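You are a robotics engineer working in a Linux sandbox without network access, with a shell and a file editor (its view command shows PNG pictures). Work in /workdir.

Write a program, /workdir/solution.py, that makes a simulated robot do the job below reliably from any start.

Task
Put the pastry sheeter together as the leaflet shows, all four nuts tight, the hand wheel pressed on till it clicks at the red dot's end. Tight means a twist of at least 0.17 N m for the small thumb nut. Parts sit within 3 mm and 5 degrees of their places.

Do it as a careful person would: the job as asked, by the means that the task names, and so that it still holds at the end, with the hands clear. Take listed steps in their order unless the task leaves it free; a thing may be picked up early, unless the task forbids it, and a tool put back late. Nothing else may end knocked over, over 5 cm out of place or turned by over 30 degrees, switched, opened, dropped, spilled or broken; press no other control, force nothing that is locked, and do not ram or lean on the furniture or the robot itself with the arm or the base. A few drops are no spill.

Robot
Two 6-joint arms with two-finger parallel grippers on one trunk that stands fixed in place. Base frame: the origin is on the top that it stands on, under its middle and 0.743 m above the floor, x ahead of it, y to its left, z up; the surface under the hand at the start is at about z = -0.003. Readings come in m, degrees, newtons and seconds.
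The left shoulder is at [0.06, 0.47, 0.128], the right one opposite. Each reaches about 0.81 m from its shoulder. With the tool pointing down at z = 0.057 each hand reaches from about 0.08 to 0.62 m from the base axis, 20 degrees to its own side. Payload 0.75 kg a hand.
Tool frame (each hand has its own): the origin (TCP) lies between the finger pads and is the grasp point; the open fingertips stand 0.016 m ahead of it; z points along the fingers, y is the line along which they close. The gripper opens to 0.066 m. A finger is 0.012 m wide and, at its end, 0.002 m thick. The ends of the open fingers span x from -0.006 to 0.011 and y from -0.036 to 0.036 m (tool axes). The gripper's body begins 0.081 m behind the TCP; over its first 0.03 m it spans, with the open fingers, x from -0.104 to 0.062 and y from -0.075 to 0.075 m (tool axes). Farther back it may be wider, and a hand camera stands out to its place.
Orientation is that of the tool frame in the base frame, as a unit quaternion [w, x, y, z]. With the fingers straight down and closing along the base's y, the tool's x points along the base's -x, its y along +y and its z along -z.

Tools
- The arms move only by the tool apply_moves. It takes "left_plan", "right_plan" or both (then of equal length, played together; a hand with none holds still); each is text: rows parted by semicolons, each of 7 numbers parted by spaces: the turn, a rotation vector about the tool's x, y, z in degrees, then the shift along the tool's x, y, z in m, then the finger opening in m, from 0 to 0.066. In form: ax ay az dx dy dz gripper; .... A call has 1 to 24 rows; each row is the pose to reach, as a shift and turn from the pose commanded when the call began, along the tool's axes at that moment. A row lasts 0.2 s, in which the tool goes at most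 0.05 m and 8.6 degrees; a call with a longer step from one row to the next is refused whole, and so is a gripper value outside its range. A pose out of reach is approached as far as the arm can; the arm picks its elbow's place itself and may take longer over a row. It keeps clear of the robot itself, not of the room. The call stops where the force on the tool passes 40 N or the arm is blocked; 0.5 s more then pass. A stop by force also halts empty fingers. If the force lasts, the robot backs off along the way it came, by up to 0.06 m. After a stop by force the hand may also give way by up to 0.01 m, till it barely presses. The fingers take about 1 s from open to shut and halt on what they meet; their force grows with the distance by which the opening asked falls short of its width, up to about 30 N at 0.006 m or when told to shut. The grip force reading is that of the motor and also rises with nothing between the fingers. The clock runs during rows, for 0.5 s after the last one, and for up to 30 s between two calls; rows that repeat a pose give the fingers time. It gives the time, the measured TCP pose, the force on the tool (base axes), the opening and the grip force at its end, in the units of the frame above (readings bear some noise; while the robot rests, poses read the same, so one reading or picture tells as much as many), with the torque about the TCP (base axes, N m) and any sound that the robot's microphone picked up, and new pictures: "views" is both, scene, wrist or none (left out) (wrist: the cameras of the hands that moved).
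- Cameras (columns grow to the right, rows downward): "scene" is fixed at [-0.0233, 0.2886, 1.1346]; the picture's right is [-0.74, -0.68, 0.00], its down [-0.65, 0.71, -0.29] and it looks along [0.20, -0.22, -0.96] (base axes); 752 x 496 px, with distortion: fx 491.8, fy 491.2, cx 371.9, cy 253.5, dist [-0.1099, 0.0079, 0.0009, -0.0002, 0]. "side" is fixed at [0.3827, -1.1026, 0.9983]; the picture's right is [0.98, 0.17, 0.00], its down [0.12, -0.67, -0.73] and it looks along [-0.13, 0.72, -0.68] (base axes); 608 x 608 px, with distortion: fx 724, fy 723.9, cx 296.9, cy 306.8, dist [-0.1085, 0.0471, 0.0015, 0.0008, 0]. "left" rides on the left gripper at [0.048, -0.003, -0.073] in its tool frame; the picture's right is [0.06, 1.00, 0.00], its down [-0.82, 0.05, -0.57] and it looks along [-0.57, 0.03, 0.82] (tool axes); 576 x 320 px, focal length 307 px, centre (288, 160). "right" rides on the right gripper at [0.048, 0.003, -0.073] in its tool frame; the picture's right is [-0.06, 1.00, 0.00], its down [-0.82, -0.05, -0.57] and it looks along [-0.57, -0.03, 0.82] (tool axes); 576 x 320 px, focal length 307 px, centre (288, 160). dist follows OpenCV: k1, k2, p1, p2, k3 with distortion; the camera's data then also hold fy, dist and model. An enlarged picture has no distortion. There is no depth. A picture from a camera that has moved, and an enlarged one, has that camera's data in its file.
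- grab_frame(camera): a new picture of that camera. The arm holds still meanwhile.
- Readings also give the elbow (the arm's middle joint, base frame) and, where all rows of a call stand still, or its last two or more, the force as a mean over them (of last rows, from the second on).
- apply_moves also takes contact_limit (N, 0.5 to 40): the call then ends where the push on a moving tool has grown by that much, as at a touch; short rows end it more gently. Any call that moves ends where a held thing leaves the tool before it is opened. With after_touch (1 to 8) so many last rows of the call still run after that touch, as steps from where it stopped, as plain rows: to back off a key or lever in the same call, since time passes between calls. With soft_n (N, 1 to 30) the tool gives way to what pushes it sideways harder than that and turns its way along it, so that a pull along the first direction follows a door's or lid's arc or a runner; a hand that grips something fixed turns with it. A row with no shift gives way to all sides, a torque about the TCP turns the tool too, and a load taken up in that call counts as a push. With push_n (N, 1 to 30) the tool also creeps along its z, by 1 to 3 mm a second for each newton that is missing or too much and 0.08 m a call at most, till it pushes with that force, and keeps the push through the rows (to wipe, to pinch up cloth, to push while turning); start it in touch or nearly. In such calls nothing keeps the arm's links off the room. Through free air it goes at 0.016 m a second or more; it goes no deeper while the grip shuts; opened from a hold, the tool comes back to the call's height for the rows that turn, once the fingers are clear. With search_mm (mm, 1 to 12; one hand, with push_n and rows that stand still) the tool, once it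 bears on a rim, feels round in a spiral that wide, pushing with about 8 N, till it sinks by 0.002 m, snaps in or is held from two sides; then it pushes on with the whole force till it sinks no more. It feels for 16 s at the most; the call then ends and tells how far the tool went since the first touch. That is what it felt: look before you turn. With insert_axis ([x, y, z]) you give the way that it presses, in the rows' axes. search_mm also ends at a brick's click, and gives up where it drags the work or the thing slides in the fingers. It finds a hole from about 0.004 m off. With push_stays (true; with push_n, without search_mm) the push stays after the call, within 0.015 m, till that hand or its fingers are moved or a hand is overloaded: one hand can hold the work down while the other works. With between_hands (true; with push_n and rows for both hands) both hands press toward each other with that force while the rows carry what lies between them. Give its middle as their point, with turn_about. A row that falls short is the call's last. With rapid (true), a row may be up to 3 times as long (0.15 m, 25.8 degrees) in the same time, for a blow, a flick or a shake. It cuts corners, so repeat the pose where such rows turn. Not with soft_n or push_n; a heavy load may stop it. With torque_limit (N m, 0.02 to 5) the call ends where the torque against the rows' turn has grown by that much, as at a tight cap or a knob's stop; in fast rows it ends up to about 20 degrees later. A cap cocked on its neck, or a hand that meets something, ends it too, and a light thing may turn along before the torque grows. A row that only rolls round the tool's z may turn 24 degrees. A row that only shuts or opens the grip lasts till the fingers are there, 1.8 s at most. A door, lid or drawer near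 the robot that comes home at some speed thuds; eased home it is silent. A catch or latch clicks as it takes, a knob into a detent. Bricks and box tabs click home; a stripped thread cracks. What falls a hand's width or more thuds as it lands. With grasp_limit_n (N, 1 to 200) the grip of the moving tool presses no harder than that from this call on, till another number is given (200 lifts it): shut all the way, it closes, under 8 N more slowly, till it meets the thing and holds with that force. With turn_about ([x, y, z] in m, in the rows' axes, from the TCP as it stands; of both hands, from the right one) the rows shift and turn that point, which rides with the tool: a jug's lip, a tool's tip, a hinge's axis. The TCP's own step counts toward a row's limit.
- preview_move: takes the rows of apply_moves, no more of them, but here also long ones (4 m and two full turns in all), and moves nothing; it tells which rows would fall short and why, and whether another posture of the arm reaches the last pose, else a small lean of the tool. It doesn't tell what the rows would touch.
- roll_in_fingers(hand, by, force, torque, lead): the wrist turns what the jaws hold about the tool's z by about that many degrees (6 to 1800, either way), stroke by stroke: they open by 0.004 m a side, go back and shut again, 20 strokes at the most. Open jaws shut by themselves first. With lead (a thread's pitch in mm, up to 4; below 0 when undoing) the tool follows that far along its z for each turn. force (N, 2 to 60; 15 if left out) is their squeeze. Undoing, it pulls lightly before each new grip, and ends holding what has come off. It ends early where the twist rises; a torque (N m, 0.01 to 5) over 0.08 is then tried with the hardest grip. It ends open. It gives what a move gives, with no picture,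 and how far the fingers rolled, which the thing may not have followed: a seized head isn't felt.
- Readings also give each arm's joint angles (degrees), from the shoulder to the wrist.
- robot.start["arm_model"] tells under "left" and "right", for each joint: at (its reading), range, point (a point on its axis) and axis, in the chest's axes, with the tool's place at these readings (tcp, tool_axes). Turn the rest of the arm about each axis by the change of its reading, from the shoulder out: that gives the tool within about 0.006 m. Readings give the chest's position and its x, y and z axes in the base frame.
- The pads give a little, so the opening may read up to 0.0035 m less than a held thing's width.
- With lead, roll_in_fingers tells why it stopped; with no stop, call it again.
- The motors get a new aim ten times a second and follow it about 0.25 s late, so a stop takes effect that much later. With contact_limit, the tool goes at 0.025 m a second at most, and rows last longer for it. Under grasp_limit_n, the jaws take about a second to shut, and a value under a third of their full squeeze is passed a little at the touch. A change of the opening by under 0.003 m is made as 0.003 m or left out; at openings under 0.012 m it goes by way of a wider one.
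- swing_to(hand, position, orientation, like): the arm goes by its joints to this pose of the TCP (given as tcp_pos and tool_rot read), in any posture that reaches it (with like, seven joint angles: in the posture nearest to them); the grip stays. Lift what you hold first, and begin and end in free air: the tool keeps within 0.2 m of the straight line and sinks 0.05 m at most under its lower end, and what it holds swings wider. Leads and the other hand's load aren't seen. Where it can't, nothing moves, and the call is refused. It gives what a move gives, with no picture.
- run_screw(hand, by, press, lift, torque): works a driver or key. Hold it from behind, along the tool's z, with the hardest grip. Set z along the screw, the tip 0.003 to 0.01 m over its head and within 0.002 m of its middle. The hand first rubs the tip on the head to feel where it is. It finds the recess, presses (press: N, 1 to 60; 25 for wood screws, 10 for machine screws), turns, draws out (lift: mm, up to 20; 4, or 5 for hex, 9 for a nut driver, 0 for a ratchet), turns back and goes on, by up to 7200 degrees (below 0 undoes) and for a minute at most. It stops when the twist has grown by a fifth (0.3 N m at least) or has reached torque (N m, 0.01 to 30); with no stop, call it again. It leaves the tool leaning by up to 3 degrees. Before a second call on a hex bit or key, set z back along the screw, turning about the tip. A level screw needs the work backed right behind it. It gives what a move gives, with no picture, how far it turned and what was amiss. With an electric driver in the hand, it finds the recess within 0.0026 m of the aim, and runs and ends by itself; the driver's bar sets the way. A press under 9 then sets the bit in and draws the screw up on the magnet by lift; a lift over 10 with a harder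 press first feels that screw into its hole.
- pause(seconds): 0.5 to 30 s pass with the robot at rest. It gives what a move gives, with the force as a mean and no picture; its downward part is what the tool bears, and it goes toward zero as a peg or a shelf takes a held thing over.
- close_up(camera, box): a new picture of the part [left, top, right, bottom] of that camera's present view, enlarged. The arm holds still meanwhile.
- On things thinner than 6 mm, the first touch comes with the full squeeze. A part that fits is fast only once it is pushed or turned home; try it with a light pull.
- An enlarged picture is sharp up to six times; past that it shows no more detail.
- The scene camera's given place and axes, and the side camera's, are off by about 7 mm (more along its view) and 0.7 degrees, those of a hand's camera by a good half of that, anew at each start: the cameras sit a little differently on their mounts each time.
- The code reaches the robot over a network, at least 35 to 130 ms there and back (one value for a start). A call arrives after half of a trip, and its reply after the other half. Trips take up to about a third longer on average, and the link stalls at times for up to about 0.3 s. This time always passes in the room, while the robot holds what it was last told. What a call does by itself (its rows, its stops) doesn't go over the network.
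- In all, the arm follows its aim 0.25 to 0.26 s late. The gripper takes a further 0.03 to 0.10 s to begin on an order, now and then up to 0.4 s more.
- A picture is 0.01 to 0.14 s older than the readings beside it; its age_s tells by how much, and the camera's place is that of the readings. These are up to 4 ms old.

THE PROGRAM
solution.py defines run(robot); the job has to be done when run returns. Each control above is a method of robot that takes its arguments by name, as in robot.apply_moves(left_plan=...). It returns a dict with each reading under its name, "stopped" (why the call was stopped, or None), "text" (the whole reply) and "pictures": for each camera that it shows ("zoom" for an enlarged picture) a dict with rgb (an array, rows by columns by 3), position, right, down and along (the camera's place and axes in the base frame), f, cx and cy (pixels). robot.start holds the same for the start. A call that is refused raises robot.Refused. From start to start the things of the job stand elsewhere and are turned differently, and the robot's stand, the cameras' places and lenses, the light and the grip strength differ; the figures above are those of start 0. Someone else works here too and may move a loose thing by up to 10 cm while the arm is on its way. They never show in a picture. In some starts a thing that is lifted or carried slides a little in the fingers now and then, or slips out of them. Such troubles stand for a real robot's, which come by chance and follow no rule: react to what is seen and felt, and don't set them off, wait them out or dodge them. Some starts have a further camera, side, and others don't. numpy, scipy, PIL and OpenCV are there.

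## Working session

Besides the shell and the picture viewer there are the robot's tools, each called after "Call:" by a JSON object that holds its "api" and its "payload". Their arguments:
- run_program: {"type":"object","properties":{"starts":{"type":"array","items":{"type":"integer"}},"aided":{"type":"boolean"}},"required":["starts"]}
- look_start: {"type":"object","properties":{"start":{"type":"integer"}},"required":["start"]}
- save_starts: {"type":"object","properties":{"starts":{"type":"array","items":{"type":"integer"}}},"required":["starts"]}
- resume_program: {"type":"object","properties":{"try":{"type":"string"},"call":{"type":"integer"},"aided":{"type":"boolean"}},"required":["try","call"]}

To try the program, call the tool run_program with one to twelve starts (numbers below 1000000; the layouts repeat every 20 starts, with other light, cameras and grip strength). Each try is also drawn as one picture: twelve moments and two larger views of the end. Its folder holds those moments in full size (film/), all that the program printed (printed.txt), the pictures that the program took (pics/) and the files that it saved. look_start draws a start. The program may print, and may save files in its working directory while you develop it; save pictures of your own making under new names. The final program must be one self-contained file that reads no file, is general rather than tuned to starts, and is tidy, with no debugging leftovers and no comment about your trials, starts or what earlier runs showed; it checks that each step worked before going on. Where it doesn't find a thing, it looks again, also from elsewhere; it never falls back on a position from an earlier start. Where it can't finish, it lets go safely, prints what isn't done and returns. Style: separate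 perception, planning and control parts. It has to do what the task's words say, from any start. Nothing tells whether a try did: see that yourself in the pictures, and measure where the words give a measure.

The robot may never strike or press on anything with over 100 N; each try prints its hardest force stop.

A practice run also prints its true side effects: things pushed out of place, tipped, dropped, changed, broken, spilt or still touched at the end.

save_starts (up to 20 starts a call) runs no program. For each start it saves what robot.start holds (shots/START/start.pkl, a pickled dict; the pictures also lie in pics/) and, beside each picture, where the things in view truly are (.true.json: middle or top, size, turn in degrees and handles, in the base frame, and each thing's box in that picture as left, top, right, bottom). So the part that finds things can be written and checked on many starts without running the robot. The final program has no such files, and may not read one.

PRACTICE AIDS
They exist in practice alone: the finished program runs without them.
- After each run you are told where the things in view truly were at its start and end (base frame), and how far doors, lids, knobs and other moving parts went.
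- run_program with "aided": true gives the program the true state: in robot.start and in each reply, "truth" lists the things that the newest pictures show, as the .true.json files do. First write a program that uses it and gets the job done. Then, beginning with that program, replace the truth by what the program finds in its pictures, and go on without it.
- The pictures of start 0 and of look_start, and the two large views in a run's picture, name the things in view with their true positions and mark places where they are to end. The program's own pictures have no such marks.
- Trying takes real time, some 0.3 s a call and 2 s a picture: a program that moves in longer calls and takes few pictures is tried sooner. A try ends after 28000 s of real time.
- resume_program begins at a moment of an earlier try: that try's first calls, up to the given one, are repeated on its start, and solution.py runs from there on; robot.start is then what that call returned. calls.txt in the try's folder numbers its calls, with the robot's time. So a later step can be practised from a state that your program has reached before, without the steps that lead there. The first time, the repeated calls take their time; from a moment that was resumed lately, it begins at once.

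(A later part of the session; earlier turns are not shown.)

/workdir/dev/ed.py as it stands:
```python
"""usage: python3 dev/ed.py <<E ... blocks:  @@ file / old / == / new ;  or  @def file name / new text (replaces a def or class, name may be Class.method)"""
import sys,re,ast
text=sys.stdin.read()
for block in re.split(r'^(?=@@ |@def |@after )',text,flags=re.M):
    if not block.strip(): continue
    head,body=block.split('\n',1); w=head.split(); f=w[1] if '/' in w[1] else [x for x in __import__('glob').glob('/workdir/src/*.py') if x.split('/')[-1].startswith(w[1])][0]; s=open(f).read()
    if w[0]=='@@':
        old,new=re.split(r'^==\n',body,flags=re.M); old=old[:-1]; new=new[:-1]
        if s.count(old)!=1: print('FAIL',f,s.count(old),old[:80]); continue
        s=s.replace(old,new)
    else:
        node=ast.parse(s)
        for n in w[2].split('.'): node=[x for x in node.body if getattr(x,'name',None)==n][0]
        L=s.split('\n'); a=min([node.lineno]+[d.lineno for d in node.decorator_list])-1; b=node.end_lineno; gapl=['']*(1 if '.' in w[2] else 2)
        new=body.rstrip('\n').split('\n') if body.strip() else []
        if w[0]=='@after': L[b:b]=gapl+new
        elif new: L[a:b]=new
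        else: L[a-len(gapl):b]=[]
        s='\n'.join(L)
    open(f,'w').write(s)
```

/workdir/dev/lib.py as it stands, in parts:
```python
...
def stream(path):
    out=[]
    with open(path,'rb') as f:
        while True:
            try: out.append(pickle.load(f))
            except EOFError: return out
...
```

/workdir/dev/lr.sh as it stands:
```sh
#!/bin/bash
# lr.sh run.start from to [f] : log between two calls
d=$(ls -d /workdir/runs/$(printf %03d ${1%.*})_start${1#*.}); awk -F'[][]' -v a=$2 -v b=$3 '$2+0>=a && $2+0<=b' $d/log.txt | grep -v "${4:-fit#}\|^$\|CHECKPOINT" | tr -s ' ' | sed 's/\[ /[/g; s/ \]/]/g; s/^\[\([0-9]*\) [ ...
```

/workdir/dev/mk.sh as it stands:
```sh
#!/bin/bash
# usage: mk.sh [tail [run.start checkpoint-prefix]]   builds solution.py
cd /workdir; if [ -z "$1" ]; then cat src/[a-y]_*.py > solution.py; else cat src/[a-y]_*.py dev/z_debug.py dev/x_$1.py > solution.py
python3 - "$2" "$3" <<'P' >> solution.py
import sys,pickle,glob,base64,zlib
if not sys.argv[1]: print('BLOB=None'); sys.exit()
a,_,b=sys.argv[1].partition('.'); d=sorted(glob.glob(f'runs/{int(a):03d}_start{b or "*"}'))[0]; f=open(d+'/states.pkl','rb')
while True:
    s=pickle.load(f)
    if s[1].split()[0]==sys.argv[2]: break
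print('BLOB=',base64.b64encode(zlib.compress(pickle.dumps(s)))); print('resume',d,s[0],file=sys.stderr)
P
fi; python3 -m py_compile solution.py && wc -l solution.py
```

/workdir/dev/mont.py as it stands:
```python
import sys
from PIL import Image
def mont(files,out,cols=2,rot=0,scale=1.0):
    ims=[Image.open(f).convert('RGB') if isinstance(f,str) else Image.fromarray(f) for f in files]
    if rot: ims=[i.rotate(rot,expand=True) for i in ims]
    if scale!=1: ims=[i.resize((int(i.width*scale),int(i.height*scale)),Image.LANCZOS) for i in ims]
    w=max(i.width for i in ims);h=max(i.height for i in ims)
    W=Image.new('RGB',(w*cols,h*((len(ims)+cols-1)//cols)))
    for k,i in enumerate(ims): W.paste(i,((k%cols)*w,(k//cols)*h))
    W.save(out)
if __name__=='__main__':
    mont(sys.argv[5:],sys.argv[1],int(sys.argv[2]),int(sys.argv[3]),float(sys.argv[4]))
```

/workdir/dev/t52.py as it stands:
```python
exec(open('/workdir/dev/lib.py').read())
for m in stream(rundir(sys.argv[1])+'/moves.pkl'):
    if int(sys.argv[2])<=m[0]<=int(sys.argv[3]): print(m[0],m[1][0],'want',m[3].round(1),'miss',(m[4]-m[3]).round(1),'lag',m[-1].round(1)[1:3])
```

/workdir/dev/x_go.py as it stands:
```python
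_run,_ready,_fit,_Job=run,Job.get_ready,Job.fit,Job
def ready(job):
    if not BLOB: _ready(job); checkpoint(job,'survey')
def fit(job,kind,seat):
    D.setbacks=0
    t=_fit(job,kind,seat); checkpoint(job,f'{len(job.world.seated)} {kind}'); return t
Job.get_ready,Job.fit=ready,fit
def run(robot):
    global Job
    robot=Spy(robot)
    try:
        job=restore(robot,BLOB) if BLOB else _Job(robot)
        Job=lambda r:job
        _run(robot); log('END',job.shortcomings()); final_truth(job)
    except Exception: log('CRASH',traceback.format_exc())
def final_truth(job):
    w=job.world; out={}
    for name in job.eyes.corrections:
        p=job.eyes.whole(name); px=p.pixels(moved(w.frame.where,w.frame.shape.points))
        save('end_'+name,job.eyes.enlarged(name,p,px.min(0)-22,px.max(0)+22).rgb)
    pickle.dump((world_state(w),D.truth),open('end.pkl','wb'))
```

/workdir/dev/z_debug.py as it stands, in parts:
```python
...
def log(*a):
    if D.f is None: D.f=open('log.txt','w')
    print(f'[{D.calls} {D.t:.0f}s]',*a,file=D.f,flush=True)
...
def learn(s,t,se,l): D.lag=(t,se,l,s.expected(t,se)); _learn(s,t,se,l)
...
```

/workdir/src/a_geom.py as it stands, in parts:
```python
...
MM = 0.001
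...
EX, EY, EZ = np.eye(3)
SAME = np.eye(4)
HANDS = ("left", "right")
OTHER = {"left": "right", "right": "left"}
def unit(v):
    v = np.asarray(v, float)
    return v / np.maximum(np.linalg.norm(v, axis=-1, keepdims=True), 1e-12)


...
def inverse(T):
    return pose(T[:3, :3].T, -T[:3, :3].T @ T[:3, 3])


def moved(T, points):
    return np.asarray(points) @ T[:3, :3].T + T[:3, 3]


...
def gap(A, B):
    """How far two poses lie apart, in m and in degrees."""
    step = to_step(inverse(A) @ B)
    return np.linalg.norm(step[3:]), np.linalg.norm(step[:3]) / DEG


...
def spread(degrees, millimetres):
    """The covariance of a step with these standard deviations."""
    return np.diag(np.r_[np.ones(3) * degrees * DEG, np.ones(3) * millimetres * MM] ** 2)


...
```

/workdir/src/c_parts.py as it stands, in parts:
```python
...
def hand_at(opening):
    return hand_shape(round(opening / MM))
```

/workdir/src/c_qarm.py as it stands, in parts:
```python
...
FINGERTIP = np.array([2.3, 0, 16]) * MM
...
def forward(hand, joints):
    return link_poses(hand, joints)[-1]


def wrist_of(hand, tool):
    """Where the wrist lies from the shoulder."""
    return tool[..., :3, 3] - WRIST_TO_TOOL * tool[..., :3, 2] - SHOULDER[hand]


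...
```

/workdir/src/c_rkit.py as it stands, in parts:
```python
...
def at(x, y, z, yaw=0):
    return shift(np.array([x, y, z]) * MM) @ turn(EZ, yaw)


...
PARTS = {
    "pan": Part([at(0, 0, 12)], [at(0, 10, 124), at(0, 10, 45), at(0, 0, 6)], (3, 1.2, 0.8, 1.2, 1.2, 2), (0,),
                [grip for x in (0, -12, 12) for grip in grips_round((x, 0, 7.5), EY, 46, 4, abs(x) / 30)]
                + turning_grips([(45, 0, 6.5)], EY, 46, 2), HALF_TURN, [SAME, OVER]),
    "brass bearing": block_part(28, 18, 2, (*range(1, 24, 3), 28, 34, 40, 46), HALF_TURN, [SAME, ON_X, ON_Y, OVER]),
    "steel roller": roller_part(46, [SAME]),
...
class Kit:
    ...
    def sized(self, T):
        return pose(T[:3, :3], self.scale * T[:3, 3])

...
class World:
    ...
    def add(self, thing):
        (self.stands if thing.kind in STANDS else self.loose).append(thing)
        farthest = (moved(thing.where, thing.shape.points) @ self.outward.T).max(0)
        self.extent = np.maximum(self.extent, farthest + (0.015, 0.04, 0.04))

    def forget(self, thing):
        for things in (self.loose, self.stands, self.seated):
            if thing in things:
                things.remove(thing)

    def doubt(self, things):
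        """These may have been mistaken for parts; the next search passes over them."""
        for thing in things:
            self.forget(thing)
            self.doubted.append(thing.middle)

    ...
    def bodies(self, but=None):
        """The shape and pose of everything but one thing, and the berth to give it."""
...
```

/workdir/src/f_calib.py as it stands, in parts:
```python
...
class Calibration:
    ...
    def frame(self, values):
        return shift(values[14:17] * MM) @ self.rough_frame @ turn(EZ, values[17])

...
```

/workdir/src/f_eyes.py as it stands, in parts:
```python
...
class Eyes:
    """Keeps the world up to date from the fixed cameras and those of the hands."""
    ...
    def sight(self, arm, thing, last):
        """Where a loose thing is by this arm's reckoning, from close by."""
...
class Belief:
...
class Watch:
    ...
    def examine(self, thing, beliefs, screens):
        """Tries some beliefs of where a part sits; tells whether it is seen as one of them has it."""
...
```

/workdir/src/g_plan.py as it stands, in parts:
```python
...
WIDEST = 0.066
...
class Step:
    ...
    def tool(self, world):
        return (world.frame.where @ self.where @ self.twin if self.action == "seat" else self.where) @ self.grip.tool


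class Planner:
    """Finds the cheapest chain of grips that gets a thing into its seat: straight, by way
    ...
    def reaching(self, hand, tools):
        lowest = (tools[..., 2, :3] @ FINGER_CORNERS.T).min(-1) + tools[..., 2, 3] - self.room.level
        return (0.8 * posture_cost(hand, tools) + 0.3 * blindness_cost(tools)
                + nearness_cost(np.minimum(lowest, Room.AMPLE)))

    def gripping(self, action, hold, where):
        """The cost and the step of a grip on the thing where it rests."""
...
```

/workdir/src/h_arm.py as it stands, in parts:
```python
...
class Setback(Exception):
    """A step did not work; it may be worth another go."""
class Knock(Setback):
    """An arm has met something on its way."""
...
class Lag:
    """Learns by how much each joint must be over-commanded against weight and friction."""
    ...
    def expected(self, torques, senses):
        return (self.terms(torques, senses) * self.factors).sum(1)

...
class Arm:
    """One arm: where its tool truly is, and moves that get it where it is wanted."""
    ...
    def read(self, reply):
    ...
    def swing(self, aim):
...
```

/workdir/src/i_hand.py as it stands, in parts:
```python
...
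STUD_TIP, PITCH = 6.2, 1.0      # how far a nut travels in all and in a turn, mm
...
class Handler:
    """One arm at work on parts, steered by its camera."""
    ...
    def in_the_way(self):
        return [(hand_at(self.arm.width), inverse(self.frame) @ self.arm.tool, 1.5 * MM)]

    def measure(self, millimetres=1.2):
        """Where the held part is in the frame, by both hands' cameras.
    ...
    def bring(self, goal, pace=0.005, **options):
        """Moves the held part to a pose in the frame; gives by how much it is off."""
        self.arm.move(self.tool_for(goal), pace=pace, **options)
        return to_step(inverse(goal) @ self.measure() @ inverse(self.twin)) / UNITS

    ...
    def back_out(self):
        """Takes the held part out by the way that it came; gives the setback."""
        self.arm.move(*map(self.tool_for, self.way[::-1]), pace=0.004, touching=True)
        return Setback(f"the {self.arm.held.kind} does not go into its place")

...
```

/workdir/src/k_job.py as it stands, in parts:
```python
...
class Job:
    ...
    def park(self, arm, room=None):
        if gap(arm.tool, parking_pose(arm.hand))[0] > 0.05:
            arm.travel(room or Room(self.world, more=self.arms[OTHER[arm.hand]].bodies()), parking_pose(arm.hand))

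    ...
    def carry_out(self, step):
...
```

```bash
cd /workdir && grep -n "   > \|REFUSED" runs/058_start50/log.txt | cut -c1-300 | head -12; grep -n swing runs/058_start50/calls.txt; python3 dev/t52.py 58.50 0 790 | grep " l " | awk 'NR%6==0' | cut -c1-130
```

```text
352:[356 555s]    > apply_moves heard: thud | stopped in row 9 (right hand): the held thing left the tool; the commanded pose is now the measured one
520:[481 704s]    > apply_moves stopped in row 5 (right hand): the held thing left the tool; the commanded pose is now the measured one
1038:[937 1239s]    > apply_moves stopped in row 6 (left hand): the held thing left the tool; the commanded pose is now the measured one
1198:[1067 1399s]    > apply_moves stopped in row 5 (right hand): the held thing left the tool; the commanded pose is now the measured one
1413:[1323 1894s]    > apply_moves stopped in row 4 (left hand): the torque grew by the amount asked; the commanded pose is now the measured one
1419:[1334 1908s]    > apply_moves stopped in row 3 (left hand): the torque grew by the amount asked; the commanded pose is now the measured one
1516:[1491 2257s]    > apply_moves stopped in row 4 (left hand): the torque grew by the amount asked; the commanded pose is now the measured one
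1522:[1502 2272s]    > apply_moves stopped in row 3 (left hand): the torque grew by the amount asked; the commanded pose is now the measured one
1613:[1631 2591s]    > apply_moves stopped in row 6 (right hand): the torque grew by the amount asked; the commanded pose is now the measured one
1618:[1638 2598s]    > apply_moves stopped in row 3 (right hand): the torque grew by the amount asked; the commanded pose is now the measured one
1623:[1645 2606s]    > apply_moves stopped in row 8 (right hand): the torque grew by the amount asked; the commanded pose is now the measured one
1712:[1768 2907s]    > apply_moves stopped in row 3 (right hand): the torque grew by the amount asked; the commanded pose is now the measured one
7:7 1.9 s swing_to
8:8 4.5 s swing_to
358:358 557.9 s swing_to
483:483 706.2 s swing_to
939:939 1241.4 s swing_to
1069:1069 1401.3 s swing_to
1339:1339 1918.6 s swing_to
1507:1507 2278.1 s swing_to
1652:1652 2618.1 s swing_to
1786:1786 2934.8 s swing_to
33 l want [32.4 22.6 67.1 55.1 88.3 88. ] miss [ 0.1  0.   0.1  0.5  0.  -0.2] lag [-1.8 -0.2]
94 l want [42.5 32.  60.6 -8.  83.6 59.5] miss [ 0.  -0.3  0.4  0.1 -0.3  0. ] lag [-0.4 -1.3]
239 l want [ 39.8  41.2  60.7 -14.2  72.1  68.3] miss [-0.3  0.4 -1.   0.1  0.7 -0.4] lag [-0.5 -1.4]
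252 l want [ 38.8  42.7  59.7 -14.3  70.8  67.6] miss [ 0.   0.3 -0.3 -0.1  0.3 -0.2] lag [-2.2 -1.2]
279 l want [ 57.7  34.2  73.   11.4  58.1 -40.2] miss [ 0.  -0.2  0.3  0.1 -0.4  0. ] lag [-2.2 -1.2]
297 l want [  53.9   30.3   57.6    5.6   96.4 -128.5] miss [-0.   0.  -0.1 -0.1 -0.1  0.1] lag [-2.  -0.2]
338 l want [  54.1   30.5   58.3    5.1   95.6 -128.2] miss [ 0.  -0.1 -0.1  0.2 -0.1  0.1] lag [-0.4 -1.5]
425 l want [ 55.7 -14.5 137.1   5.1  51.  -34.2] miss [-0.3 -0.1 -0.4 -0.1  0.4 -0.5] lag [-0.7 -0.2]
438 l want [ 65.4  34.1  55.3 -10.1  77.3 -27. ] miss [ 0.4  0.3  0.5 -0.1 -0.1  0.5] lag [-0.3 -1.2]
468 l want [  5.4 -37.5 118.4  -0.   99.1   5.4] miss [-0.2  0.6 -0.7  0.  -0.4 -0.3] lag [-0.5 -0.1]
520 l want [73.  36.2 72.2 -0.2 71.6 61.1] miss [ 0.1  0.   0.1 -0.1 -0.1 -0.1] lag [-0.3 -0.2]
541 l want [56.  27.3 64.1 -0.5 88.7 53.2] miss [ 0.   0.   0.1 -0.1 -0.2 -0. ] lag [-0.5  0.6]
622 l want [ 42.8  -5.4 128.9   6.1  51.8 131.8] miss [-0.4 -0.1 -0.1  0.1  0.5 -0.3] lag [-0.8  0.8]
641 l want [ 65.3  33.   56.9 -10.3  76.8 152.4] miss [ 0.1 -0.  -0.2  0.3  0.2 -0.1] lag [-1.7 -0.7]
684 l want [  73.4   34.2   71.4    0.1   74.3 -118.7] miss [-0.1 -0.  -0.1 -0.4  0.4 -0. ] lag [-0.5 -0.7]
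696 l want [  73.4   36.8   73.9    0.    69.5 -118.8] miss [-0.  -0.2  0.5 -0.1 -0.4  0.1] lag [-0.4 -1. ]
717 l want [  56.7   26.3   67.9   -0.5   85.6 -126. ] miss [-0.   0.3 -0.3  0.   0.2 -0.1] lag [-0.4  0.6]
789 l want [ 10.   22.7  83.7  -0.9  73.6 124.3] miss [ 0.1  0.1 -0.6  0.1  0.1  0.1] lag [-2.2  1.5]
```

```bash
cd /workdir && cat > dev/t56.py <<'E'
exec(open('/workdir/dev/lib.py').read())
import glob
for d in sorted(glob.glob('/workdir/runs/05[78]_*')):
  try: M=list(stream(d+'/moves.pkl'))
  except: continue
  for h in HANDS:
    P=[(m[0],m[-2]) for m in M if m[1]==h and abs(m[3][1]+37.5)<.2]
    print(d[-11:],h[0],' '.join(f'{n}:{l[0]:.1f},{l[2]:.1f},{l[4]:.1f}' for n,l in P[::max(1,len(P)//8)][:9]))
E
python3 dev/t56.py | cut -c1-200 | sed -n 21,40p
```

```text
058_start37 l 38:-0.6,-0.0,-0.1 109:-0.6,0.0,0.1 197:-0.2,-0.2,0.1 264:-0.3,0.0,0.0 394:-0.3,0.0,-0.1 450:-0.3,-0.1,0.1 590:-0.3,0.1,-0.2 823:-0.1,0.2,-0.2 899:-0.3,0.3,-0.5
058_start37 r 60:-0.3,-0.1,-0.0 153:-0.7,-0.1,0.0 291:-0.1,-0.1,-0.0 348:-0.6,-0.3,0.4 471:-0.7,-0.3,0.2 549:0.1,0.2,0.1 635:0.1,-0.1,0.0 675:-0.6,-0.2,0.2 715:-0.3,-0.2,0.2
058_start41 l 38:-0.1,-0.3,0.6 190:-0.2,-0.2,0.3 369:-0.4,-0.2,0.1 540:0.8,0.1,-0.1 669:-0.7,-0.4,0.3 889:-0.6,-0.6,0.3 1003:-0.7,0.4,-0.3 1318:0.9,-0.3,-0.3 1644:-0.4,-0.1,-0.1
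058_start41 r 58:0.5,0.0,-0.1 148:-0.2,-1.2,0.3 273:0.5,-0.4,0.5 329:-0.5,-0.0,-0.1 448:-0.6,-0.0,-0.2 501:-0.4,0.4,-0.2 606:-1.0,-0.1,-0.1 651:-0.3,-0.0,-0.0 672:-1.3,0.3,0.2
058_start44 l 38:-0.3,0.1,0.0 110:-0.4,0.1,-0.1 220:0.0,-0.3,0.3 372:-0.4,-0.0,0.0 425:-0.4,-0.1,-0.1 539:-0.2,0.1,-0.0 584:-0.2,-0.3,0.1 785:-0.6,-0.2,0.0 825:0.1,-0.1,-0.0
058_start44 r 58:-0.2,-0.2,-0.0 160:0.4,-0.3,-0.0 277:-0.2,-0.3,0.1 332:-0.3,-0.1,0.2 446:-0.0,-0.0,-0.1 501:-0.3,0.1,0.1 611:-0.3,-0.1,0.2 654:-0.5,-0.1,0.2 695:-0.2,0.1,0.0
058_start45 l 39:-0.2,-0.1,0.2 131:-1.0,-0.3,0.3 342:-0.1,-0.4,0.1 515:-0.2,-0.1,-0.1 769:0.1,0.1,0.3 887:-0.4,-0.1,0.1 1139:0.4,0.3,-0.8 1463:-0.2,-0.3,0.4
058_start45 r 59:-0.6,-0.2,0.2 127:-0.4,-1.1,0.1 148:-0.4,-0.2,-0.1 247:-0.5,-0.2,0.2 308:-0.6,-0.1,0.2 418:-0.2,-1.2,0.2 471:-0.8,-0.1,0.4 585:-0.2,-0.2,0.1 632:-0.1,-0.2,0.3
058_start49 l 37:-0.3,-0.0,-0.0 196:-0.7,0.1,0.1 406:0.1,-0.1,0.2 613:-0.5,0.0,0.3 774:-0.3,-0.1,-0.1 870:-0.4,-0.1,0.1 1073:0.0,0.4,-0.7 1383:1.0,0.5,-0.4 1570:1.7,0.1,-1.3
058_start49 r 58:-0.6,-0.1,-0.0 145:-0.6,-0.2,0.2 226:-0.4,-1.1,0.2 342:-0.3,-0.1,-0.3 427:-0.9,0.2,-0.2 532:-0.6,0.5,-0.1 566:-1.0,0.4,-0.2 659:-0.7,0.2,-0.1 703:-0.8,0.4,-0.0
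058_start50 l 37:-0.2,-0.2,0.1 148:-0.5,-0.2,0.4 364:-0.2,0.2,0.4 564:-0.8,1.1,0.4 735:-0.3,1.1,0.3 940:-0.0,0.1,-0.1 1045:-1.1,-0.1,-0.2 1179:-1.3,0.5,-0.1 1508:0.5,-0.0,-0.1
058_start50 r 56:-0.7,0.1,-0.0 161:-0.0,0.1,-0.2 237:-0.3,-1.1,0.2 359:-0.9,-0.3,0.4 508:-0.9,-0.1,-0.2 679:-0.2,-0.1,0.1 860:-0.5,0.1,-0.1 1097:-0.6,0.1,-0.1 1366:-0.4,-0.0,-0.6
058_start68 l 37:0.0,-0.2,0.2 207:-0.7,-0.1,0.3 366:-0.2,-0.2,0.1 501:-0.7,-1.2,0.2 593:0.0,-0.0,-0.2 745:-0.2,-0.2,0.1 825:-0.5,0.2,-0.4 1032:-0.2,0.4,-0.9 1319:0.1,1.0,-2.4
058_start68 r 55:-0.0,-0.1,0.2 158:0.5,-0.2,0.2 326:0.0,-0.1,0.1 484:-0.4,-0.1,-0.0 506:-1.2,0.5,-0.5 642:-0.1,0.1,-0.0 680:-0.3,0.3,-0.1 1507:-0.2,-0.1,-0.1
058_start69 l 35:-0.2,-0.0,-0.0 403:0.2,0.0,0.1 796:-0.0,-0.0,0.1 1062:-0.4,-0.4,-0.3 1111:-0.4,-0.4,-0.0 1224:-0.8,-1.6,0.1 1392:-0.2,0.1,-1.4 1565:-0.4,-0.2,-1.5 1620:-0.1,-0.2,-1.7
058_start69 r 53:-0.6,0.3,-0.1 424:0.4,-0.3,0.2 729:-0.1,-0.3,0.6 1096:-0.3,-0.1,0.2 1175:-0.5,-0.3,0.4 1344:-0.2,0.1,0.1 1395:0.3,0.2,0.2 1568:0.2,0.1,-0.2 1641:0.2,-0.5,-0.0
058_start83 l 38:-0.6,-0.1,-0.1 189:-0.6,-0.0,0.1 333:-0.1,0.1,0.0 474:-0.2,-0.0,0.1 585:-0.8,0.1,-0.1 756:-0.8,-0.1,0.1 981:-0.8,-0.1,-0.2 1329:0.1,-0.1,-0.8 1574:-0.5,-0.0,-0.5
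058_start83 r 57:-0.4,-0.1,-0.2 147:-0.5,-0.0,0.1 298:-0.4,-0.1,0.0 439:-0.5,-0.1,0.1 562:-0.3,-0.2,0.3 622:-0.5,-0.1,0.1 663:-0.3,0.0,0.3 1004:-0.2,-0.0,-0.0 1351:-0.9,-0.1,0.2
058_start91 l 36:-0.3,-0.1,-0.1 189:-0.4,-0.3,0.3 376:-0.0,0.0,0.0 555:-0.0,-0.3,0.1 778:-0.0,-0.1,0.2 1080:-0.3,-0.1,-1.3 1415:-0.0,1.0,-2.9 1668:1.1,1.9,-5.1 1805:1.6,2.0,-5.0
058_start91 r 54:-0.7,-0.2,-0.0 338:-0.2,-0.1,0.3 638:-0.2,-0.2,0.1 1496:-0.4,-0.2,-0.1 1736:-0.6,-0.2,-0.1 1801:-0.2,-0.1,0.1 1880:-0.5,0.0,0.0 1970:-0.5,-0.0,0.0 2057:0.1,0.0,-0.2
```

```bash
cd /workdir && dev/lr.sh 58.69 1000 1130 | cut -c1-200 | head -60; sed -n 140,252p src/c_rkit.py
```

```text
1006 > apply_moves stopped in row 3 (right hand): the torque grew by the amount asked; the commanded pose is now the measured one
1007 twist 85 .14 True
1008 nut at 6.5 F [4 2 4]
1014 > apply_moves stopped in row 4 (right hand): the torque grew by the amount asked; the commanded pose is now the measured one
1015 twist 85 .14 True
1016 nut at 6.5 F [2 2 1]
1032 > apply_moves stopped in row 3 (right hand): the torque grew by the amount asked; the commanded pose is now the measured one
1033 twist 85 .14 True
1034 nut at 6.4 F [-2 -3 -0]
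1055 SETBACK the nut is no longer on its stud
1125 PLAN pick up: nut right lean 22 drop 0 span 0 at [.43 -.24 -.01] 7.3s

    def __init__(self, scale):
        self.scale = scale

    def shape(self, kind):
        return shape_of(kind, self.scale)

    def sized(self, T):
        return pose(T[:3, :3], self.scale * T[:3, 3])

    @functools.lru_cache(maxsize=None)
    def grips(self, kind):
        """The grips in which nothing but the pads touches the part."""
        grips = [replace(grip, tool=self.sized(grip.tool) @ shift(-FINGERTIP), width=grip.width * self.scale)
                 for grip in PARTS[kind].grips]
        return [grip for grip in grips
                if self.shape(kind).gap_to(hand_at(grip.width + 4 * MM), grip.tool, 2 * MM) > 1 * MM]

    def twins(self, kind):
        return [self.sized(T) for T in PARTS[kind].twins]

    def ways_round(self, kind):
        return [self.sized(T) for T in PARTS[kind].ways_round or PARTS[kind].twins]

    def is_home(self, thing, seat):
        """Whether a part is in its seat, with a little to spare on the 3 mm and 5 degrees allowed."""
        turns = self.ways_round(thing.kind)
        steps = [to_step(inverse(seat @ T) @ thing.where)[:3] * np.less(PARTS[thing.kind].play[:3], 30) for T in turns]
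        middle = np.mean([moved(T, thing.shape.middle) for T in turns], 0)
        return (np.linalg.norm(moved(thing.where, middle) - moved(seat, middle)) < 2.2 * MM
                and np.linalg.norm(steps, axis=1).min() < 3.5 * DEG)

    def lie(self, kind, face):
        """The pose in which a part lies with this turn on a level of zero."""
        return shift(-moved(face, self.shape(kind).points)[:, 2].min() * EZ) @ face


@dataclass(eq=False)
class Thing:
    kind: str
    shape: Shape
    where: np.ndarray   # in the room; in the frame once it is seated
    doubt: float = 6.0  # mm
    proof: float = 0.0  # how much speaks for its lying this way round
    fast: bool = False  # whether it has been screwed tight or has clicked home
    propped: bool = False   # whether it has fallen onto something, and so need not lie level

    @property
    def middle(self):
        return moved(self.where, self.shape.middle)

    @property
    def top(self):
        return np.r_[self.middle[:2], moved(self.where, self.shape.points)[:, 2].max()]


class World:
    """What is known of the table and the things on it."""

    def __init__(self):
        self.level = -0.005     # of the table's top
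        self.outward, self.extent = np.array([EX, EY, -EY]), np.array([0.6, 0.555, 0.555])     # known to be free of walls
        self.kit = self.frame = self.leaflet = None
        self.frame_is_sure = True
        self.loose, self.stands, self.seated = [], [], []
        self.last_seen = {}     # for each kind, where a hand last dealt with it
        self.mishaps = []       # tool poses at which a step has failed
        self.doubted = []       # places where what seemed the wanted part could not be picked up

    def assembly(self, but=None):
        return [(self.frame.shape, SAME)] + [(thing.shape, thing.where) for thing in self.seated if thing is not but]

    def add(self, thing):
        (self.stands if thing.kind in STANDS else self.loose).append(thing)
        farthest = (moved(thing.where, thing.shape.points) @ self.outward.T).max(0)
        self.extent = np.maximum(self.extent, farthest + (0.015, 0.04, 0.04))

    def forget(self, thing):
        for things in (self.loose, self.stands, self.seated):
            if thing in things:
                things.remove(thing)

    def doubt(self, things):
        """These may have been mistaken for parts; the next search passes over them."""
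        for thing in things:
            self.forget(thing)
            self.doubted.append(thing.middle)

    def has_room_for(self, thing, error):
        """Whether a thing, seen with this error, can truly be there and is not one that is known already."""
        height = moved(thing.where, thing.shape.points)[:, 2].min() - self.level
        return min(self.room_round(thing), height) > -error and all(
            np.linalg.norm(moved(where, shape.middle) - thing.middle) > 9 * MM
            for shape, where, _ in self.bodies() if shape is thing.shape)

    def room_round(self, thing):
        """The gap to a thing's neighbours, which are given the benefit of the doubt."""
        back = inverse(thing.where)
        return min(thing.shape.gap_to(shape, back @ where, 10 * MM) + min(2 * berth, 4 * MM)
                   for shape, where, berth in [*self.bodies(), fixtures()[0]])

    def missing(self, kind):
        return len(PARTS[kind].seats) - sum(thing.kind == kind for thing in self.loose + self.seated)

    def bodies(self, but=None):
        """The shape and pose of everything but one thing, and the berth to give it."""
        bodies = [(thing.shape, thing.where, thing.doubt * MM)
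                  for thing in self.loose + self.stands + [self.leaflet] if thing not in (but, None)]
        if self.frame not in (but, None):
            bodies += [(shape, self.frame.where @ T, 0.5 * MM) for shape, T in self.assembly(but)]
        return bodies
```

```bash
cd /workdir && dev/lr.sh 58.69 950 1004 | cut -c1-200 | head -40;  python3 dev/t52.py 58.69 965 1030 | cut -c1-130 | head -24
```

```text
955 WATCH from [167 203 210]
960 z=160 err [.1 .2 -.2 0 -1 .1] F [3 2 2] slip [.3 -.7 -.1] T[-4.5 -205.9 -161.5 28.2]
963 z=143 err [-.1 .2 .1 -1.6 .8 .3] F [5 6 0] slip [.2 -.7 -.3] T[-38.9 -207.7 -145.4 27.9]
966 z=143 err [-.1 .1 .3 .2 .4 -6.1] F [5 5 -1] slip [.1 -.6 -.4] T[-4.5 -206.3 -139 27.7]
969 z=143 err [.1 .2 -0 -.7 -.3 .1] F [1 -1 -2] slip [.1 -.6 -.4] T[-39.6 -205.6 -145.3 28]
973 z=136 err [12 -1.1 .2 .8 5.9 3.7] F [5 3 1] slip [-11.6 -2.2 .4] T[-42.6 -209.3 -14.9 -37.2]
976 z=144 err [.6 -.5 -.3 -2.7 -5.5 -.5] F [-5 -5 -2] slip [-12.9 -.1 -3.4] T[-37.5 -20.3 -145.3 28.3]
979 z=143 err [.3 .6 .1 -4.6 -1.6 -1.2] F [-3 -3 -2] slip [-12.9 -1.5 -.6] T[-35.8 -204.3 -143.9 27.9]
982 z=143 err [-.2 .4 -0 -3.1 -3.6 -3.8] F [-2 -3 -2] slip [-13 -1.4 -.6] T[-37.2 -202.3 -141.3 28]
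985 z=143 err [-.1 .2 -.2 -3.7 -2.2 -5.2] F [6 5 0] slip [-13.2 -1.4 -.7] T[-36.6 -203.7 -139.9 28.2]
989 z=136 err [-0 .2 .1 -2.4 -.7 2.4] F [4 3 4] slip [-13.2 -1.3 -.8] T[-37.8 -206.3 -139.7 -37.1]
992 z=144 err [-.6 .7 .1 -5.6 -5.2 -5.8] F [-4 -3 -1] slip [-13.3 -1.3 -.9] T[-34.8 -20.8 -140 27.9]
994 twist 85 .14 False
995 nut at 6.6 F [-0 -0 1]
967 r want [ 42.9  38.5  48.4  17.7  78.4 -50.9] miss [-0.  -0.1  0.   0.1  0.2  0.1] lag [-2.2 -1.2]
977 r want [ 46.1  57.1  11.2   8.2 105.2 -43.7] miss [ 0.1 -4.3  8.4 -0.1 -4.2 -0.6] lag [-0.6 -1.1]
980 r want [ 46.2  56.9  11.2   7.5 104.8 -43.8] miss [-0.1 -1.4  3.4 -0.1 -1.3 -0.3] lag [-0.2 -1.6]
983 r want [ 46.3  56.9  11.2   7.3 105.  -43.8] miss [ 0.1 -5.3 11.3 -0.4 -5.6 -0.5] lag [-1.6 -1.4]
996 r want [ 46.3  57.5  11.2   7.1 104.7 -43.9] miss [-0.1 -1.6  5.3 -0.1 -2.3 -0.3] lag [ 0.4 -1.9]
998 r want [ 46.3  57.6  11.2   7.2 104.6 -43.9] miss [-0.1 -1.7  4.9  0.1 -1.7 -0.2] lag [ 1.  -2.5]
999 r want [ 46.3  57.6  11.2   7.2 104.6 -43.9] miss [-0.  -0.2  2.6 -0.  -0.1  0.4] lag [ 1.4 -2.9]
1003 r want [ 46.3  57.6  11.2   7.3 104.6 -44. ] miss [ 0.1 -2.3  6.2  0.1 -2.5 -0. ] lag [-0.3 -2.7]
1004 r want [ 46.3  57.6  11.2   7.3 104.6 -44. ] miss [ 0.  -2.   8.6 -0.  -2.6 -0.7] lag [ 1.9 -3.2]
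1009 r want [ 46.3  57.6  11.2   7.3 104.6 -44. ] miss [-0.2 -3.   9.1  0.3 -5.  -0.6] lag [ 2.3 -3.7]
1011 r want [ 46.3  57.5  11.2   7.2 104.6 -44. ] miss [ 0.  -1.1  4.   0.1 -1.3  0.7] lag [ 3.2 -4.6]
1012 r want [ 46.3  57.5  11.2   7.2 104.6 -44. ] miss [-0.  -2.3  9.  -0.1 -3.9 -0.3] lag [ 3.7 -5.1]
1017 r want [ 46.3  57.5  11.2   7.2 104.6 -44. ] miss [-0.3 -5.4 12.3  0.2 -6.1 -1.6] lag [ 4.  -5.4]
1019 r want [ 46.2  55.   16.3   7.2 102.1 -44.3] miss [ 0.1 -2.   5.6  0.  -2.1 -0.1] lag [ 5.  -6.4]
1020 r want [ 46.2  55.   16.3   7.2 102.1 -44.3] miss [-0.1 -1.6  5.1  0.1 -1.8 -0.2] lag [ 5.4 -6.9]
1024 r want [ 46.2  55.5  15.2   7.1 102.5 -44.1] miss [ 0.1 -2.5  8.  -0.1 -3.2 -0.2] lag [ 5.8 -7.2]
1025 r want [ 46.2  55.5  15.2   7.1 102.5 -44.1] miss [-0.1 -0.3  4.8  0.2 -1.   0.2] lag [ 6.3 -7.7]
1029 r want [ 46.2  57.5  11.2   7.3 104.5 -43.9] miss [-0.2 -2.6  9.8 -0.3 -3.6 -0.5] lag [ 6.4 -8. ]
1030 r want [ 46.2  57.5  11.2   7.3 104.5 -43.9] miss [-0.2 -3.2 10.9 -0.2 -3.7 -0. ] lag [ 6.9 -8.5]
```

```bash
cd /workdir && python3 dev/ed.py <<'E'
@@ h_
        self.robot, self.hand = robot, hand
        self.offsets, self.flex = np.zeros(6), np.zeros(6)
        self.lag = Lag()
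==
        self.robot, self.hand, self.other = robot, hand, None
        self.offsets, self.flex = np.zeros(6), np.zeros(6)
        self.lag, self.true_lag = Lag(), Lag()      # they are one while the robot's command is known exactly
@@ h_
        self.aim, self.aim_known, self.opening = self.told, False, WIDEST
==
        self.aim, self.opening = self.told, WIDEST
@@ h_
        self.aim, self.aim_known = (self.told, False) if self.read(reply)["stopped"] else (aim, True)
==
        self.aim, self.lag = aim, self.true_lag
        if self.read(reply)["stopped"]:
            self.lose_aim()
@def h_ Arm.lose_aim
    def lose_aim(self):
        """At a stop, the robot puts the measured poses of both arms in place of their commands."""
        self.aim = forward(self.hand, self.readings + self.lag.expected(self.torques, np.zeros(6)))
        for arm in (self, self.other):
            arm.lag = copy.deepcopy(arm.lag)
            arm.lag.forget(0.5)
@@ h_
        if not (stopped or touching):
            self.lag.learn(torques, senses, aimed - self.readings)
==
        if "force" in (stopped or "") and not touching:
            raise Knock("the hand has met something")
        if not (stopped or touching) and np.linalg.norm(wrist_of(self.hand, aims[-1])) < 0.602:
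            self.lag.learn(torques, senses, aimed - self.readings)
@@ h_
        if not self.aim_known:
==
        if self.lag is not self.true_lag:
@@ i_
    def __init__(self, arm, other, eyes):
        self.arm, self.hand, self.other, self.eyes, self.world = arm, arm.hand, other, eyes, eyes.world
==
    def __init__(self, arm, eyes):
        self.arm, self.hand, self.other, self.eyes, self.world = arm, arm.hand, arm.other, eyes, eyes.world
@@ i_
                seen = sight(seen)
==
                seen = sight(seen)
                if moved(seen @ grip.tool, hand_at(step.opening).points)[:, 2].min() < self.world.level - 7 * MM:
                    raise Setback(f"the {thing.kind} has tipped")
@def i_ Handler.steer
    def steer(self, goal, play, **options):
        """The same, till it is within this play; tells whether it has come anywhere near."""
        for index in range(3):
            error = np.abs(self.bring(goal, **options))
            if (error < np.multiply(play, 1 + 0.3 * index)).all():
                break
        return (error < np.add(play, 3)).all()
@@ i_
        self.steer(self.way[-1], part.play)
        if self.hold_score
==
        if not (self.steer(self.way[-1], part.play) or self.steer(self.way[-1], part.play)):
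            raise self.back_out()
        if self.hold_score
@@ i_
        tip = seat @ self.world.kit.sized(at(0, 0, STUD_TIP))
==
        tip, hold = seat @ self.world.kit.sized(at(0, 0, STUD_TIP)), self.arm.hold
@@ i_
            if self.bring(tip @ at(0, 0, 7), 0.002, touching=True)[5] < -4.5:
                return tip      # the thread holds it already
            self.steer(self.way[-1], PARTS["nut"].play)
==
            *aside, high = self.bring(tip @ at(0, 0, 7), 0.002, touching=True)[3:]
            if high < -4.5 and np.hypot(*aside) < 2:
                return tip      # the thread holds it already
            if gap(self.arm.hold, hold)[1] > 6 or not self.steer(self.way[-1], PARTS["nut"].play):
                break
@@ i_
        self.world.forget(nut)
        raise Setback("the nut is no longer on its stud")
==
        if not self.sees(nut):
            self.world.forget(nut)
        raise Setback("the fingers find no nut on the stud")
@def i_ Handler.nut_height
    def sees(self, nut):
        return self.watch.examine(nut, [Belief(nut.where, spread(0.5, (0.4, 0.4, 1.8)))], self.in_the_way())

    def nut_height(self, nut, seat):
        """Looks how far a nut still has to go, in mm."""
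        self.sees(nut)
        height = max(0, (nut.where - seat)[2, 3] / MM)
        nut.where = seat @ at(0, 0, height)
        return height
@@ k_
        self.eyes = Eyes(robot, self.world, self.arms)
        self.handlers = {hand: Handler(arm, self.arms[OTHER[hand]], self.eyes) for hand, arm in self.arms.items()}
==
        for hand, arm in self.arms.items():
            arm.other = self.arms[OTHER[hand]]
        self.eyes = Eyes(robot, self.world, self.arms)
        self.handlers = {hand: Handler(arm, self.eyes) for hand, arm in self.arms.items()}
@@ k_
more=self.arms[OTHER[arm.hand]].bodies())
==
more=arm.other.bodies())
@def k_ Job.use
    def use(self, hand):
        self.park(self.arms[hand].other)
        return self.arms[hand]
@@ k_
                    world.doubt([thing for thing in world.loose if failed.count(thing) > 2])
                continue
            if step and step.action == "seat":
                return
            if step is None:
                fruitless, unreachable = fruitless + 1, [thing for thing in world.loose if thing.kind == kind]
                if fruitless > 3:
                    break
                world.doubted *= bool(unreachable)
                world.doubt(unreachable)
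==
                    world.doubt([thing for thing in world.loose if failed.count(thing) > 2])
            if step and step.thing in world.seated:
                return
@@ k_
                if step:
                    self.carry_out(step)
            except
==
                if step:
                    self.carry_out(step)
                elif (fruitless := fruitless + 1) > 3:
                    break
                else:
                    unreachable = [thing for thing in world.loose if thing.kind == kind]
                    world.doubted *= bool(unreachable)
                    world.doubt(unreachable)
            except
@@ f_eyes
        other = self.arms[OTHER[arm.hand]]
==
        other = arm.other
@@ dev/z_debug.py
ARM_KEYS='offsets flex mount aim aim_known opening'.split()
==
ARM_KEYS='offsets flex mount aim opening'.split()
@@ dev/z_debug.py
job.arms[h].lag.__dict__.update(l)
==
job.arms[h].lag.__dict__.update(l); job.arms[h].true_lag=copy.deepcopy(job.arms[h].lag); job.arms[h].true_lag.factors[:,0]=0; job.arms[h].true_lag.forget(.4)
E
grep -h -B3 "slipped out" runs/05[4-8]_*/log.txt | grep -v "fit#\|heard\|left the tool\|^--" | cut -c1-60 | sed 's/^\[[0-9]* [0-9]*s\]//' | awk '{print $1,$2,$3}' | sort | uniq -c | sort -rn | head -30; dev/lr.sh 58.91 1640 2080 | grep -v " err " | cut -c1-150 | tail -32
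```

```text
     13 SETBACK the nut
     12 PLAN set down:
      9 SETBACK the brass
      7 SETBACK the board
      5 PICKED brass bearing
      4 PLAN seat: nut
      4 PLAN seat: board
      3 SETBACK the white
      3 SETBACK the pan
      3 SETBACK the bar
      3 SETBACK the arm
      2 SETBACK the steel
      2 SETBACK the blue
      2 PLAN seat: brass
      2 PICKED nut w=23.2/24.4
      2 > apply_moves stopped
      1 z=143 err [
      1 SETBACK the wheel
      1 SETBACK the black
      1 PLAN seat: white
      1 PLAN seat: steel
      1 PLAN seat: pan
      1 PLAN seat: blue
      1 PLAN seat: bar
      1 PICKED white roller
      1 PICKED steel roller
      1 PICKED pan w=49.1/49.8
      1 PICKED pan w=44.9/46.0
      1 PICKED nut w=23.8/24.5
      1 PICKED nut w=23.7/24.4
1797 IDENT wheel [510 -108] NO
1804 IDENT wheel [518 44] NO
1813 IDENT wheel [188 -376] NO
1821 IDENT wheel [526 -139] NO
1831 IDENT wheel [130 263] NO
1838 IDENT wheel [132 296] NO
1847 IDENT wheel [214 294] NO
1853 IDENT wheel [234 268] NO
1867 IDENT wheel [193 338] NO
1870 PLAN None .0s
1879 IDENT wheel [98 -144] NO
1896 IDENT wheel [221 -360] NO
1902 IDENT wheel [519 -167] NO
1908 IDENT wheel [533 -64] NO
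1919 IDENT wheel [68 -146] face 1 [89 -134] 
1919 PLAN None 1.7s
1942 IDENT wheel [221 -360] NO
1948 IDENT wheel [519 -167] NO
1955 IDENT wheel [533 -64] NO
1969 IDENT wheel [106 -114] NO
1986 IDENT wheel [514 -235] NO
1992 IDENT wheel [517 -203] NO
1998 IDENT wheel [548 -148] NO
2007 IDENT wheel [172 62] NO
2020 IDENT wheel [-111 -268] NO
2038 IDENT wheel [131 296] NO
2046 IDENT wheel [219 263] NO
2052 IDENT wheel [168 276] NO
2067 IDENT wheel [205 343] NO
2069 PLAN None .0s
2069 SETBACK no wheel could be brought to its place
2073 END ['1 x wheel not fitted']
```

```bash
cd /workdir && dev/lr.sh 58.91 1600 1800 | grep -v " err " | cut -c1-150 | tail -26; grep -n "^\[19[01][0-9] " runs/058_start91/log.txt | grep fit | tail -3 | cut -c1-120
```

```text
1613 PRESSED right -1N clicks 0 F [0 -1 0]
1628 > apply_moves stopped in row 2 (right hand): the arm was blocked; the commanded pose is now the measured one [46 6 0 109 34 59 -97] [77 16 0 110 
1630 PRESSED right 1N clicks 0 F [-0 2 0]
1645 > apply_moves stopped in row 2 (right hand): the arm was blocked; the commanded pose is now the measured one [46 6 0 109 34 59 -97] [77 16 0 109 
1647 PRESSED right 1N clicks 0 F [-1 1 1]
1662 > apply_moves stopped in row 2 (right hand): the arm was blocked; the commanded pose is now the measured one [46 6 0 109 34 59 -97] [77 16 0 108 
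1664 PRESSED right 1N clicks 0 F [-1 -1 2]
1667 SETBACK the wheel does not go into its place
1691 IDENT wheel [68 -145] face 1 [87 -135] 
1691 PLAN None 1.8s
1710 IDENT wheel [221 -360] NO
1716 IDENT wheel [524 -80] NO
1722 IDENT wheel [522 -239] NO
1735 IDENT wheel [57 -144] NO
1752 IDENT wheel [514 -166] NO
1759 IDENT wheel [553 -54] NO
1766 IDENT wheel [515 -202] NO
1775 IDENT wheel [164 47] NO
1781 IDENT wheel [182 70] NO
1797 IDENT wheel [510 -108] NO
2351:[1919 3276s]    fit#1925 wheel s=0.32/0.28 n=142 st=2.3 [ 1.35 -8.63 -0.61 -0.9   1.05 -0.03]
2352:[1919 3276s]    fit#1926 wheel s=0.22/0.06 n=121 st=3.0 [16.55  7.71  0.2   1.36  1.24 -0.43]
2353:[1919 3276s]    fit#1927 wheel s=0.36/0.30 n=144 st=3.4 [-2.84 13.72  1.07 -0.79  0.26 -0.28]
```

```bash
cd /workdir && python3 dev/ed.py <<'E'
@def g_ parking_step
def parking_step(world, thing, hold):
    """The step that puts a held thing down anywhere, on its usual face if that can be done."""
    def cost(spot):
        return planner.reaching(hold.hand, spot @ planner.twins @ hold.grip.tool).min()

    planner = Planner(world, thing, SAME, hold)
    spots = [spot for faces in (planner.part.faces[:1], planner.part.faces)
             for spot in sorted(planner.spots(120, faces), key=cost)]
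    return next(filter(None, (planner.gripping("set down", hold, spot)[1] for spot in spots)), None)
E
cat dev/x_go.py > dev/x_wheel.py; cat >> dev/x_wheel.py <<'E'
def click_on(s,seat):
    arm=s.arm; R=arm.robot
    def raw(tag,rows=24,**k):
        plan='; '.join(['0 0 0 0 0 0 0']*rows)
        try: r=arm.read(R.apply_moves(**{s.hand+'_plan':plan},**k))
        except R.Refused: return
        log('EXP',tag,'F',np.round(arm.force,1),'axial %.1f'%(arm.force@s.frame[:3,0]),np.round(arm.told[:3,3]/MM,1),'clicks',arm.clicks,[l for l in r['text'].split('\n') if l.strip() and not l.startswith(('left_','right_','chest','truth'))])
        return r
    def relax():
        arm.aim=arm.told; arm.swing(arm.told); s.measure(2.5); log('RELAXED',arm.force)
    for name,slant,k in (('push',.4,dict(push_n=28,push_stays=True)),('search',.4,dict(push_n=28,search_mm=1))):
        s.steer(seat @ at(1, 0, 0), (30, 1.5, 1.5, 2, 1.2, 1.2), pace=0.002, touching=True)
        aside = unit(moved(inverse(s.frame @ seat) @ arm.tool, 0.6 * FINGERTIP) * (0, 1, 1))
        d=unit(-s.frame[:3, :3] @ (EX + slant * aside)); ax=(arm.tool[:3,:3].T@d).tolist()
        for rows in ((4,4,6,12,24) if name=='push' else (4,)):
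            r=raw(name,rows,insert_axis=ax,**k)
            if not r or r['stopped']: break
        relax()
Handler.click_on=click_on
def stop(*a): raise RuntimeError('stop')
Handler.back_out=stop
E
dev/mk.sh wheel 58.91 18
```

```text
3398 solution.py
resume runs/058_start91 1314
```

Call:
{"api": "resume_program", "payload": {"try": "058_start91", "call": 1314, "aided": true}}

```text
start 91: the program ran to its end; ended at 2288 s after 66 calls; force stops 0; side effects: none; picture: runs/059_start91/film.png
truly, at the start (base frame, m): sheeter frame middle [0.336, -0.028, 0.052], turned 171.0 degrees; flour pan middle [0.35, 0.391, -0.004], turned -19.0 degrees; brass bearing middle [0.235, -0.141, -0.001], turned 164.0 degrees; brass bearing middle [0.403, -0.179, -0.001], turned 147.0 degrees; blue gap block middle [0.12, -0.197, 0.009], turned 7.0 degrees; blue gap block middle [0.44, -0.341, 0.009], turned 55.0 degrees; black bearing middle [0.321, -0.33, 0.002], turned -158.0 degrees; black bearing middle [0.187, -0.154, 0.002], turned -170.0 degrees; steel drive roller middle [0.145, 0.286, 0.013], turned 177.0 degrees; white upper roller middle [0.21, 0.292, 0.013], turned 177.0 degrees; clamp bar middle [0.065, -0.083, -0.005], turned 25.0 degrees; feed board middle [0.359, 0.149, 0.014], turned -151.0 degrees; clamp bar middle [0.071, -0.256, -0.005], turned 104.0 degrees; feed board middle [0.482, 0.355, 0.014], turned 74.0 degrees; finger guard middle [0.166, 0.084, 0.013], turned -76.0 degrees; small thumb nut middle [0.318, -0.218, -0.002], turned 21.0 degrees
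truly, at the end (base frame, m): sheeter frame middle [0.336, -0.028, 0.052], turned 171.0 degrees; flour pan middle [0.336, -0.028, 0.01], turned 171.0 degrees; brass bearing middle [0.416, -0.041, 0.027], turned 171.0 degrees; brass bearing middle [0.256, -0.015, 0.027], turned 171.0 degrees; blue gap block middle [0.416, -0.041, 0.054], turned 171.0 degrees; blue gap block middle [0.256, -0.015, 0.054], turned 171.0 degrees; black bearing middle [0.256, -0.015, 0.084], turned -9.0 degrees; black bearing middle [0.416, -0.041, 0.084], turned 171.0 degrees; steel drive roller middle [0.328, -0.026, 0.035], turned 81.0 degrees; white upper roller middle [0.336, -0.028, 0.072], turned -99.0 degrees; clamp bar middle [0.416, -0.041, 0.101], turned -9.0 degrees; feed board middle [0.328, -0.074, 0.027], turned -9.0 degrees; clamp bar middle [0.256, -0.015, 0.101], turned -9.0 degrees; feed board middle [0.343, 0.018, 0.027], turned 171.0 degrees; finger guard middle [0.341, 0.0, 0.079], turned 171.0 degrees; small thumb nut middle [0.26, 0.009, 0.114], turned 12.0 degrees
The sheeter is put together.
```

```bash
cd /workdir; grep -v "fit#" runs/059_start91/log.txt | cut -c1-420 | tail -32
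```

```text
[1314 0s] PLAN pick up: wheel right lean 30 drop 0 span 0 at [ 0.22 -0.37  0.02] 0.4s
[1329 2210s]  PICKED wheel w=9.9/11.4 off [-0.   0.3  0.4  0.  -0.2  0.2]
[1329 2210s] PLAN seat: wheel right lean 10 drop 3 span 0 at [0.12 0.   0.04] 0.1s
[1336 2226s]  WATCH from [  50. -223.  118.]
[1341 2229s]   z=70 err [0.2 0.3 0.4 0.1 0.1 0.1] F [-1 -3  0] slip [-0.1  2.1 -3.4] 
[1344 2231s]   z=51 err [ 0.4 -0.1  0.   0.2  0.2 -0.4] F [1 0 1] slip [-0.1  2.2 -3.5] 
[1347 2233s]   z=43 err [-0.4 -0.4  0.   0.4 -0.  -0.2] F [0 1 1] slip [-0.1  2.1 -3.4] 
[1349 2237s]     F [-1.  1. -1.] 11 [213.3   5.8  62.1]
[1350 2237s]     F [-1. -0. -1.] 17 [213.3   5.7  62.1]
[1351 2238s]     F [-0. -0. -2.] 17 [213.3   5.5  62.1]
[1351 2238s]  PRESSED right 0N clicks 0 F [-0. -0. -2.]
[1356 2240s]   z=43 err [ 0.1 -0.2  0.2  1.4 -0.1  0.1] F [-2 -4  0] slip [ 0.2  2.5 -4.1] 
[1357 2242s] EXP push F [-9.  -1.1  9.5] axial 8.8 [214.4   7.2  60.6] clicks 0 ['time_s: 2242.5', "right joints allow a turn about the tool's z of: [80.0, -260.0]"]
[1358 2244s] EXP push F [-16.7  -3.6  15.4] axial 16.1 [214.4   6.8  60.6] clicks 0 ['time_s: 2243.9', "right joints allow a turn about the tool's z of: [90.0, -260.0]"]
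[1359 2246s]    > apply_moves heard: snap
[1359 2246s] EXP push F [-23.1  -7.2  19.3] axial 21.8 [215.7   6.7  61.1] clicks 1 ['time_s: 2245.6', "right joints allow a turn about the tool's z of: [90.0, -250.0]", 'heard: snap']
[1360 2247s]    > apply_moves stopped in row 4 (right hand): the arm was blocked; the commanded pose is now the measured one [  39.   11.    0.  115.   52.   59. -121.] [ 76.  31.   0.  78. -12.  69.  84.]
[1360 2247s] EXP push F [-0.9 -3.   4.2] axial 0.4 [216.3   5.5  61.1] clicks 1 ['time_s: 2246.9', "right joints allow a turn about the tool's z of: [90.0, -250.0]", 'stops so far: 1', 'stopped in row 4 (right hand): the arm was blocked; the commanded pose is now the measured one']
[1363 2248s] RELAXED [-1.  -1.7  6.4]
[1366 2250s]   z=43 err [ 0.4  0.1  0.4 -0.1  0.6 -0.4] F [ 1  5 -1] slip [-1.1  2.5 -4. ] 
[1367 2269s]    > apply_moves the right tool went since the first touch: [0.0005, 0.0003, 0.0]
[1367 2269s] EXP search F [-8.6 -1.8  8.9] axial 8.3 [214.5   5.9  60.4] clicks 1 ['time_s: 2269.0', "right joints allow a turn about the tool's z of: [80.0, -260.0]", 'the right tool went since the first touch: [0.0005, 0.0003, 0.0]', 'stops so far: 1']
[1370 2270s] RELAXED [-0.6 -2.4  7.1]
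[1372 2275s]  SEATED wheel [0. 0. 0. 0. 0. 0.] s=0.60 ok=1 
[1373 2276s] CHECKPOINT 1373 19 wheel MB 133
[1376 2288s] END []
```

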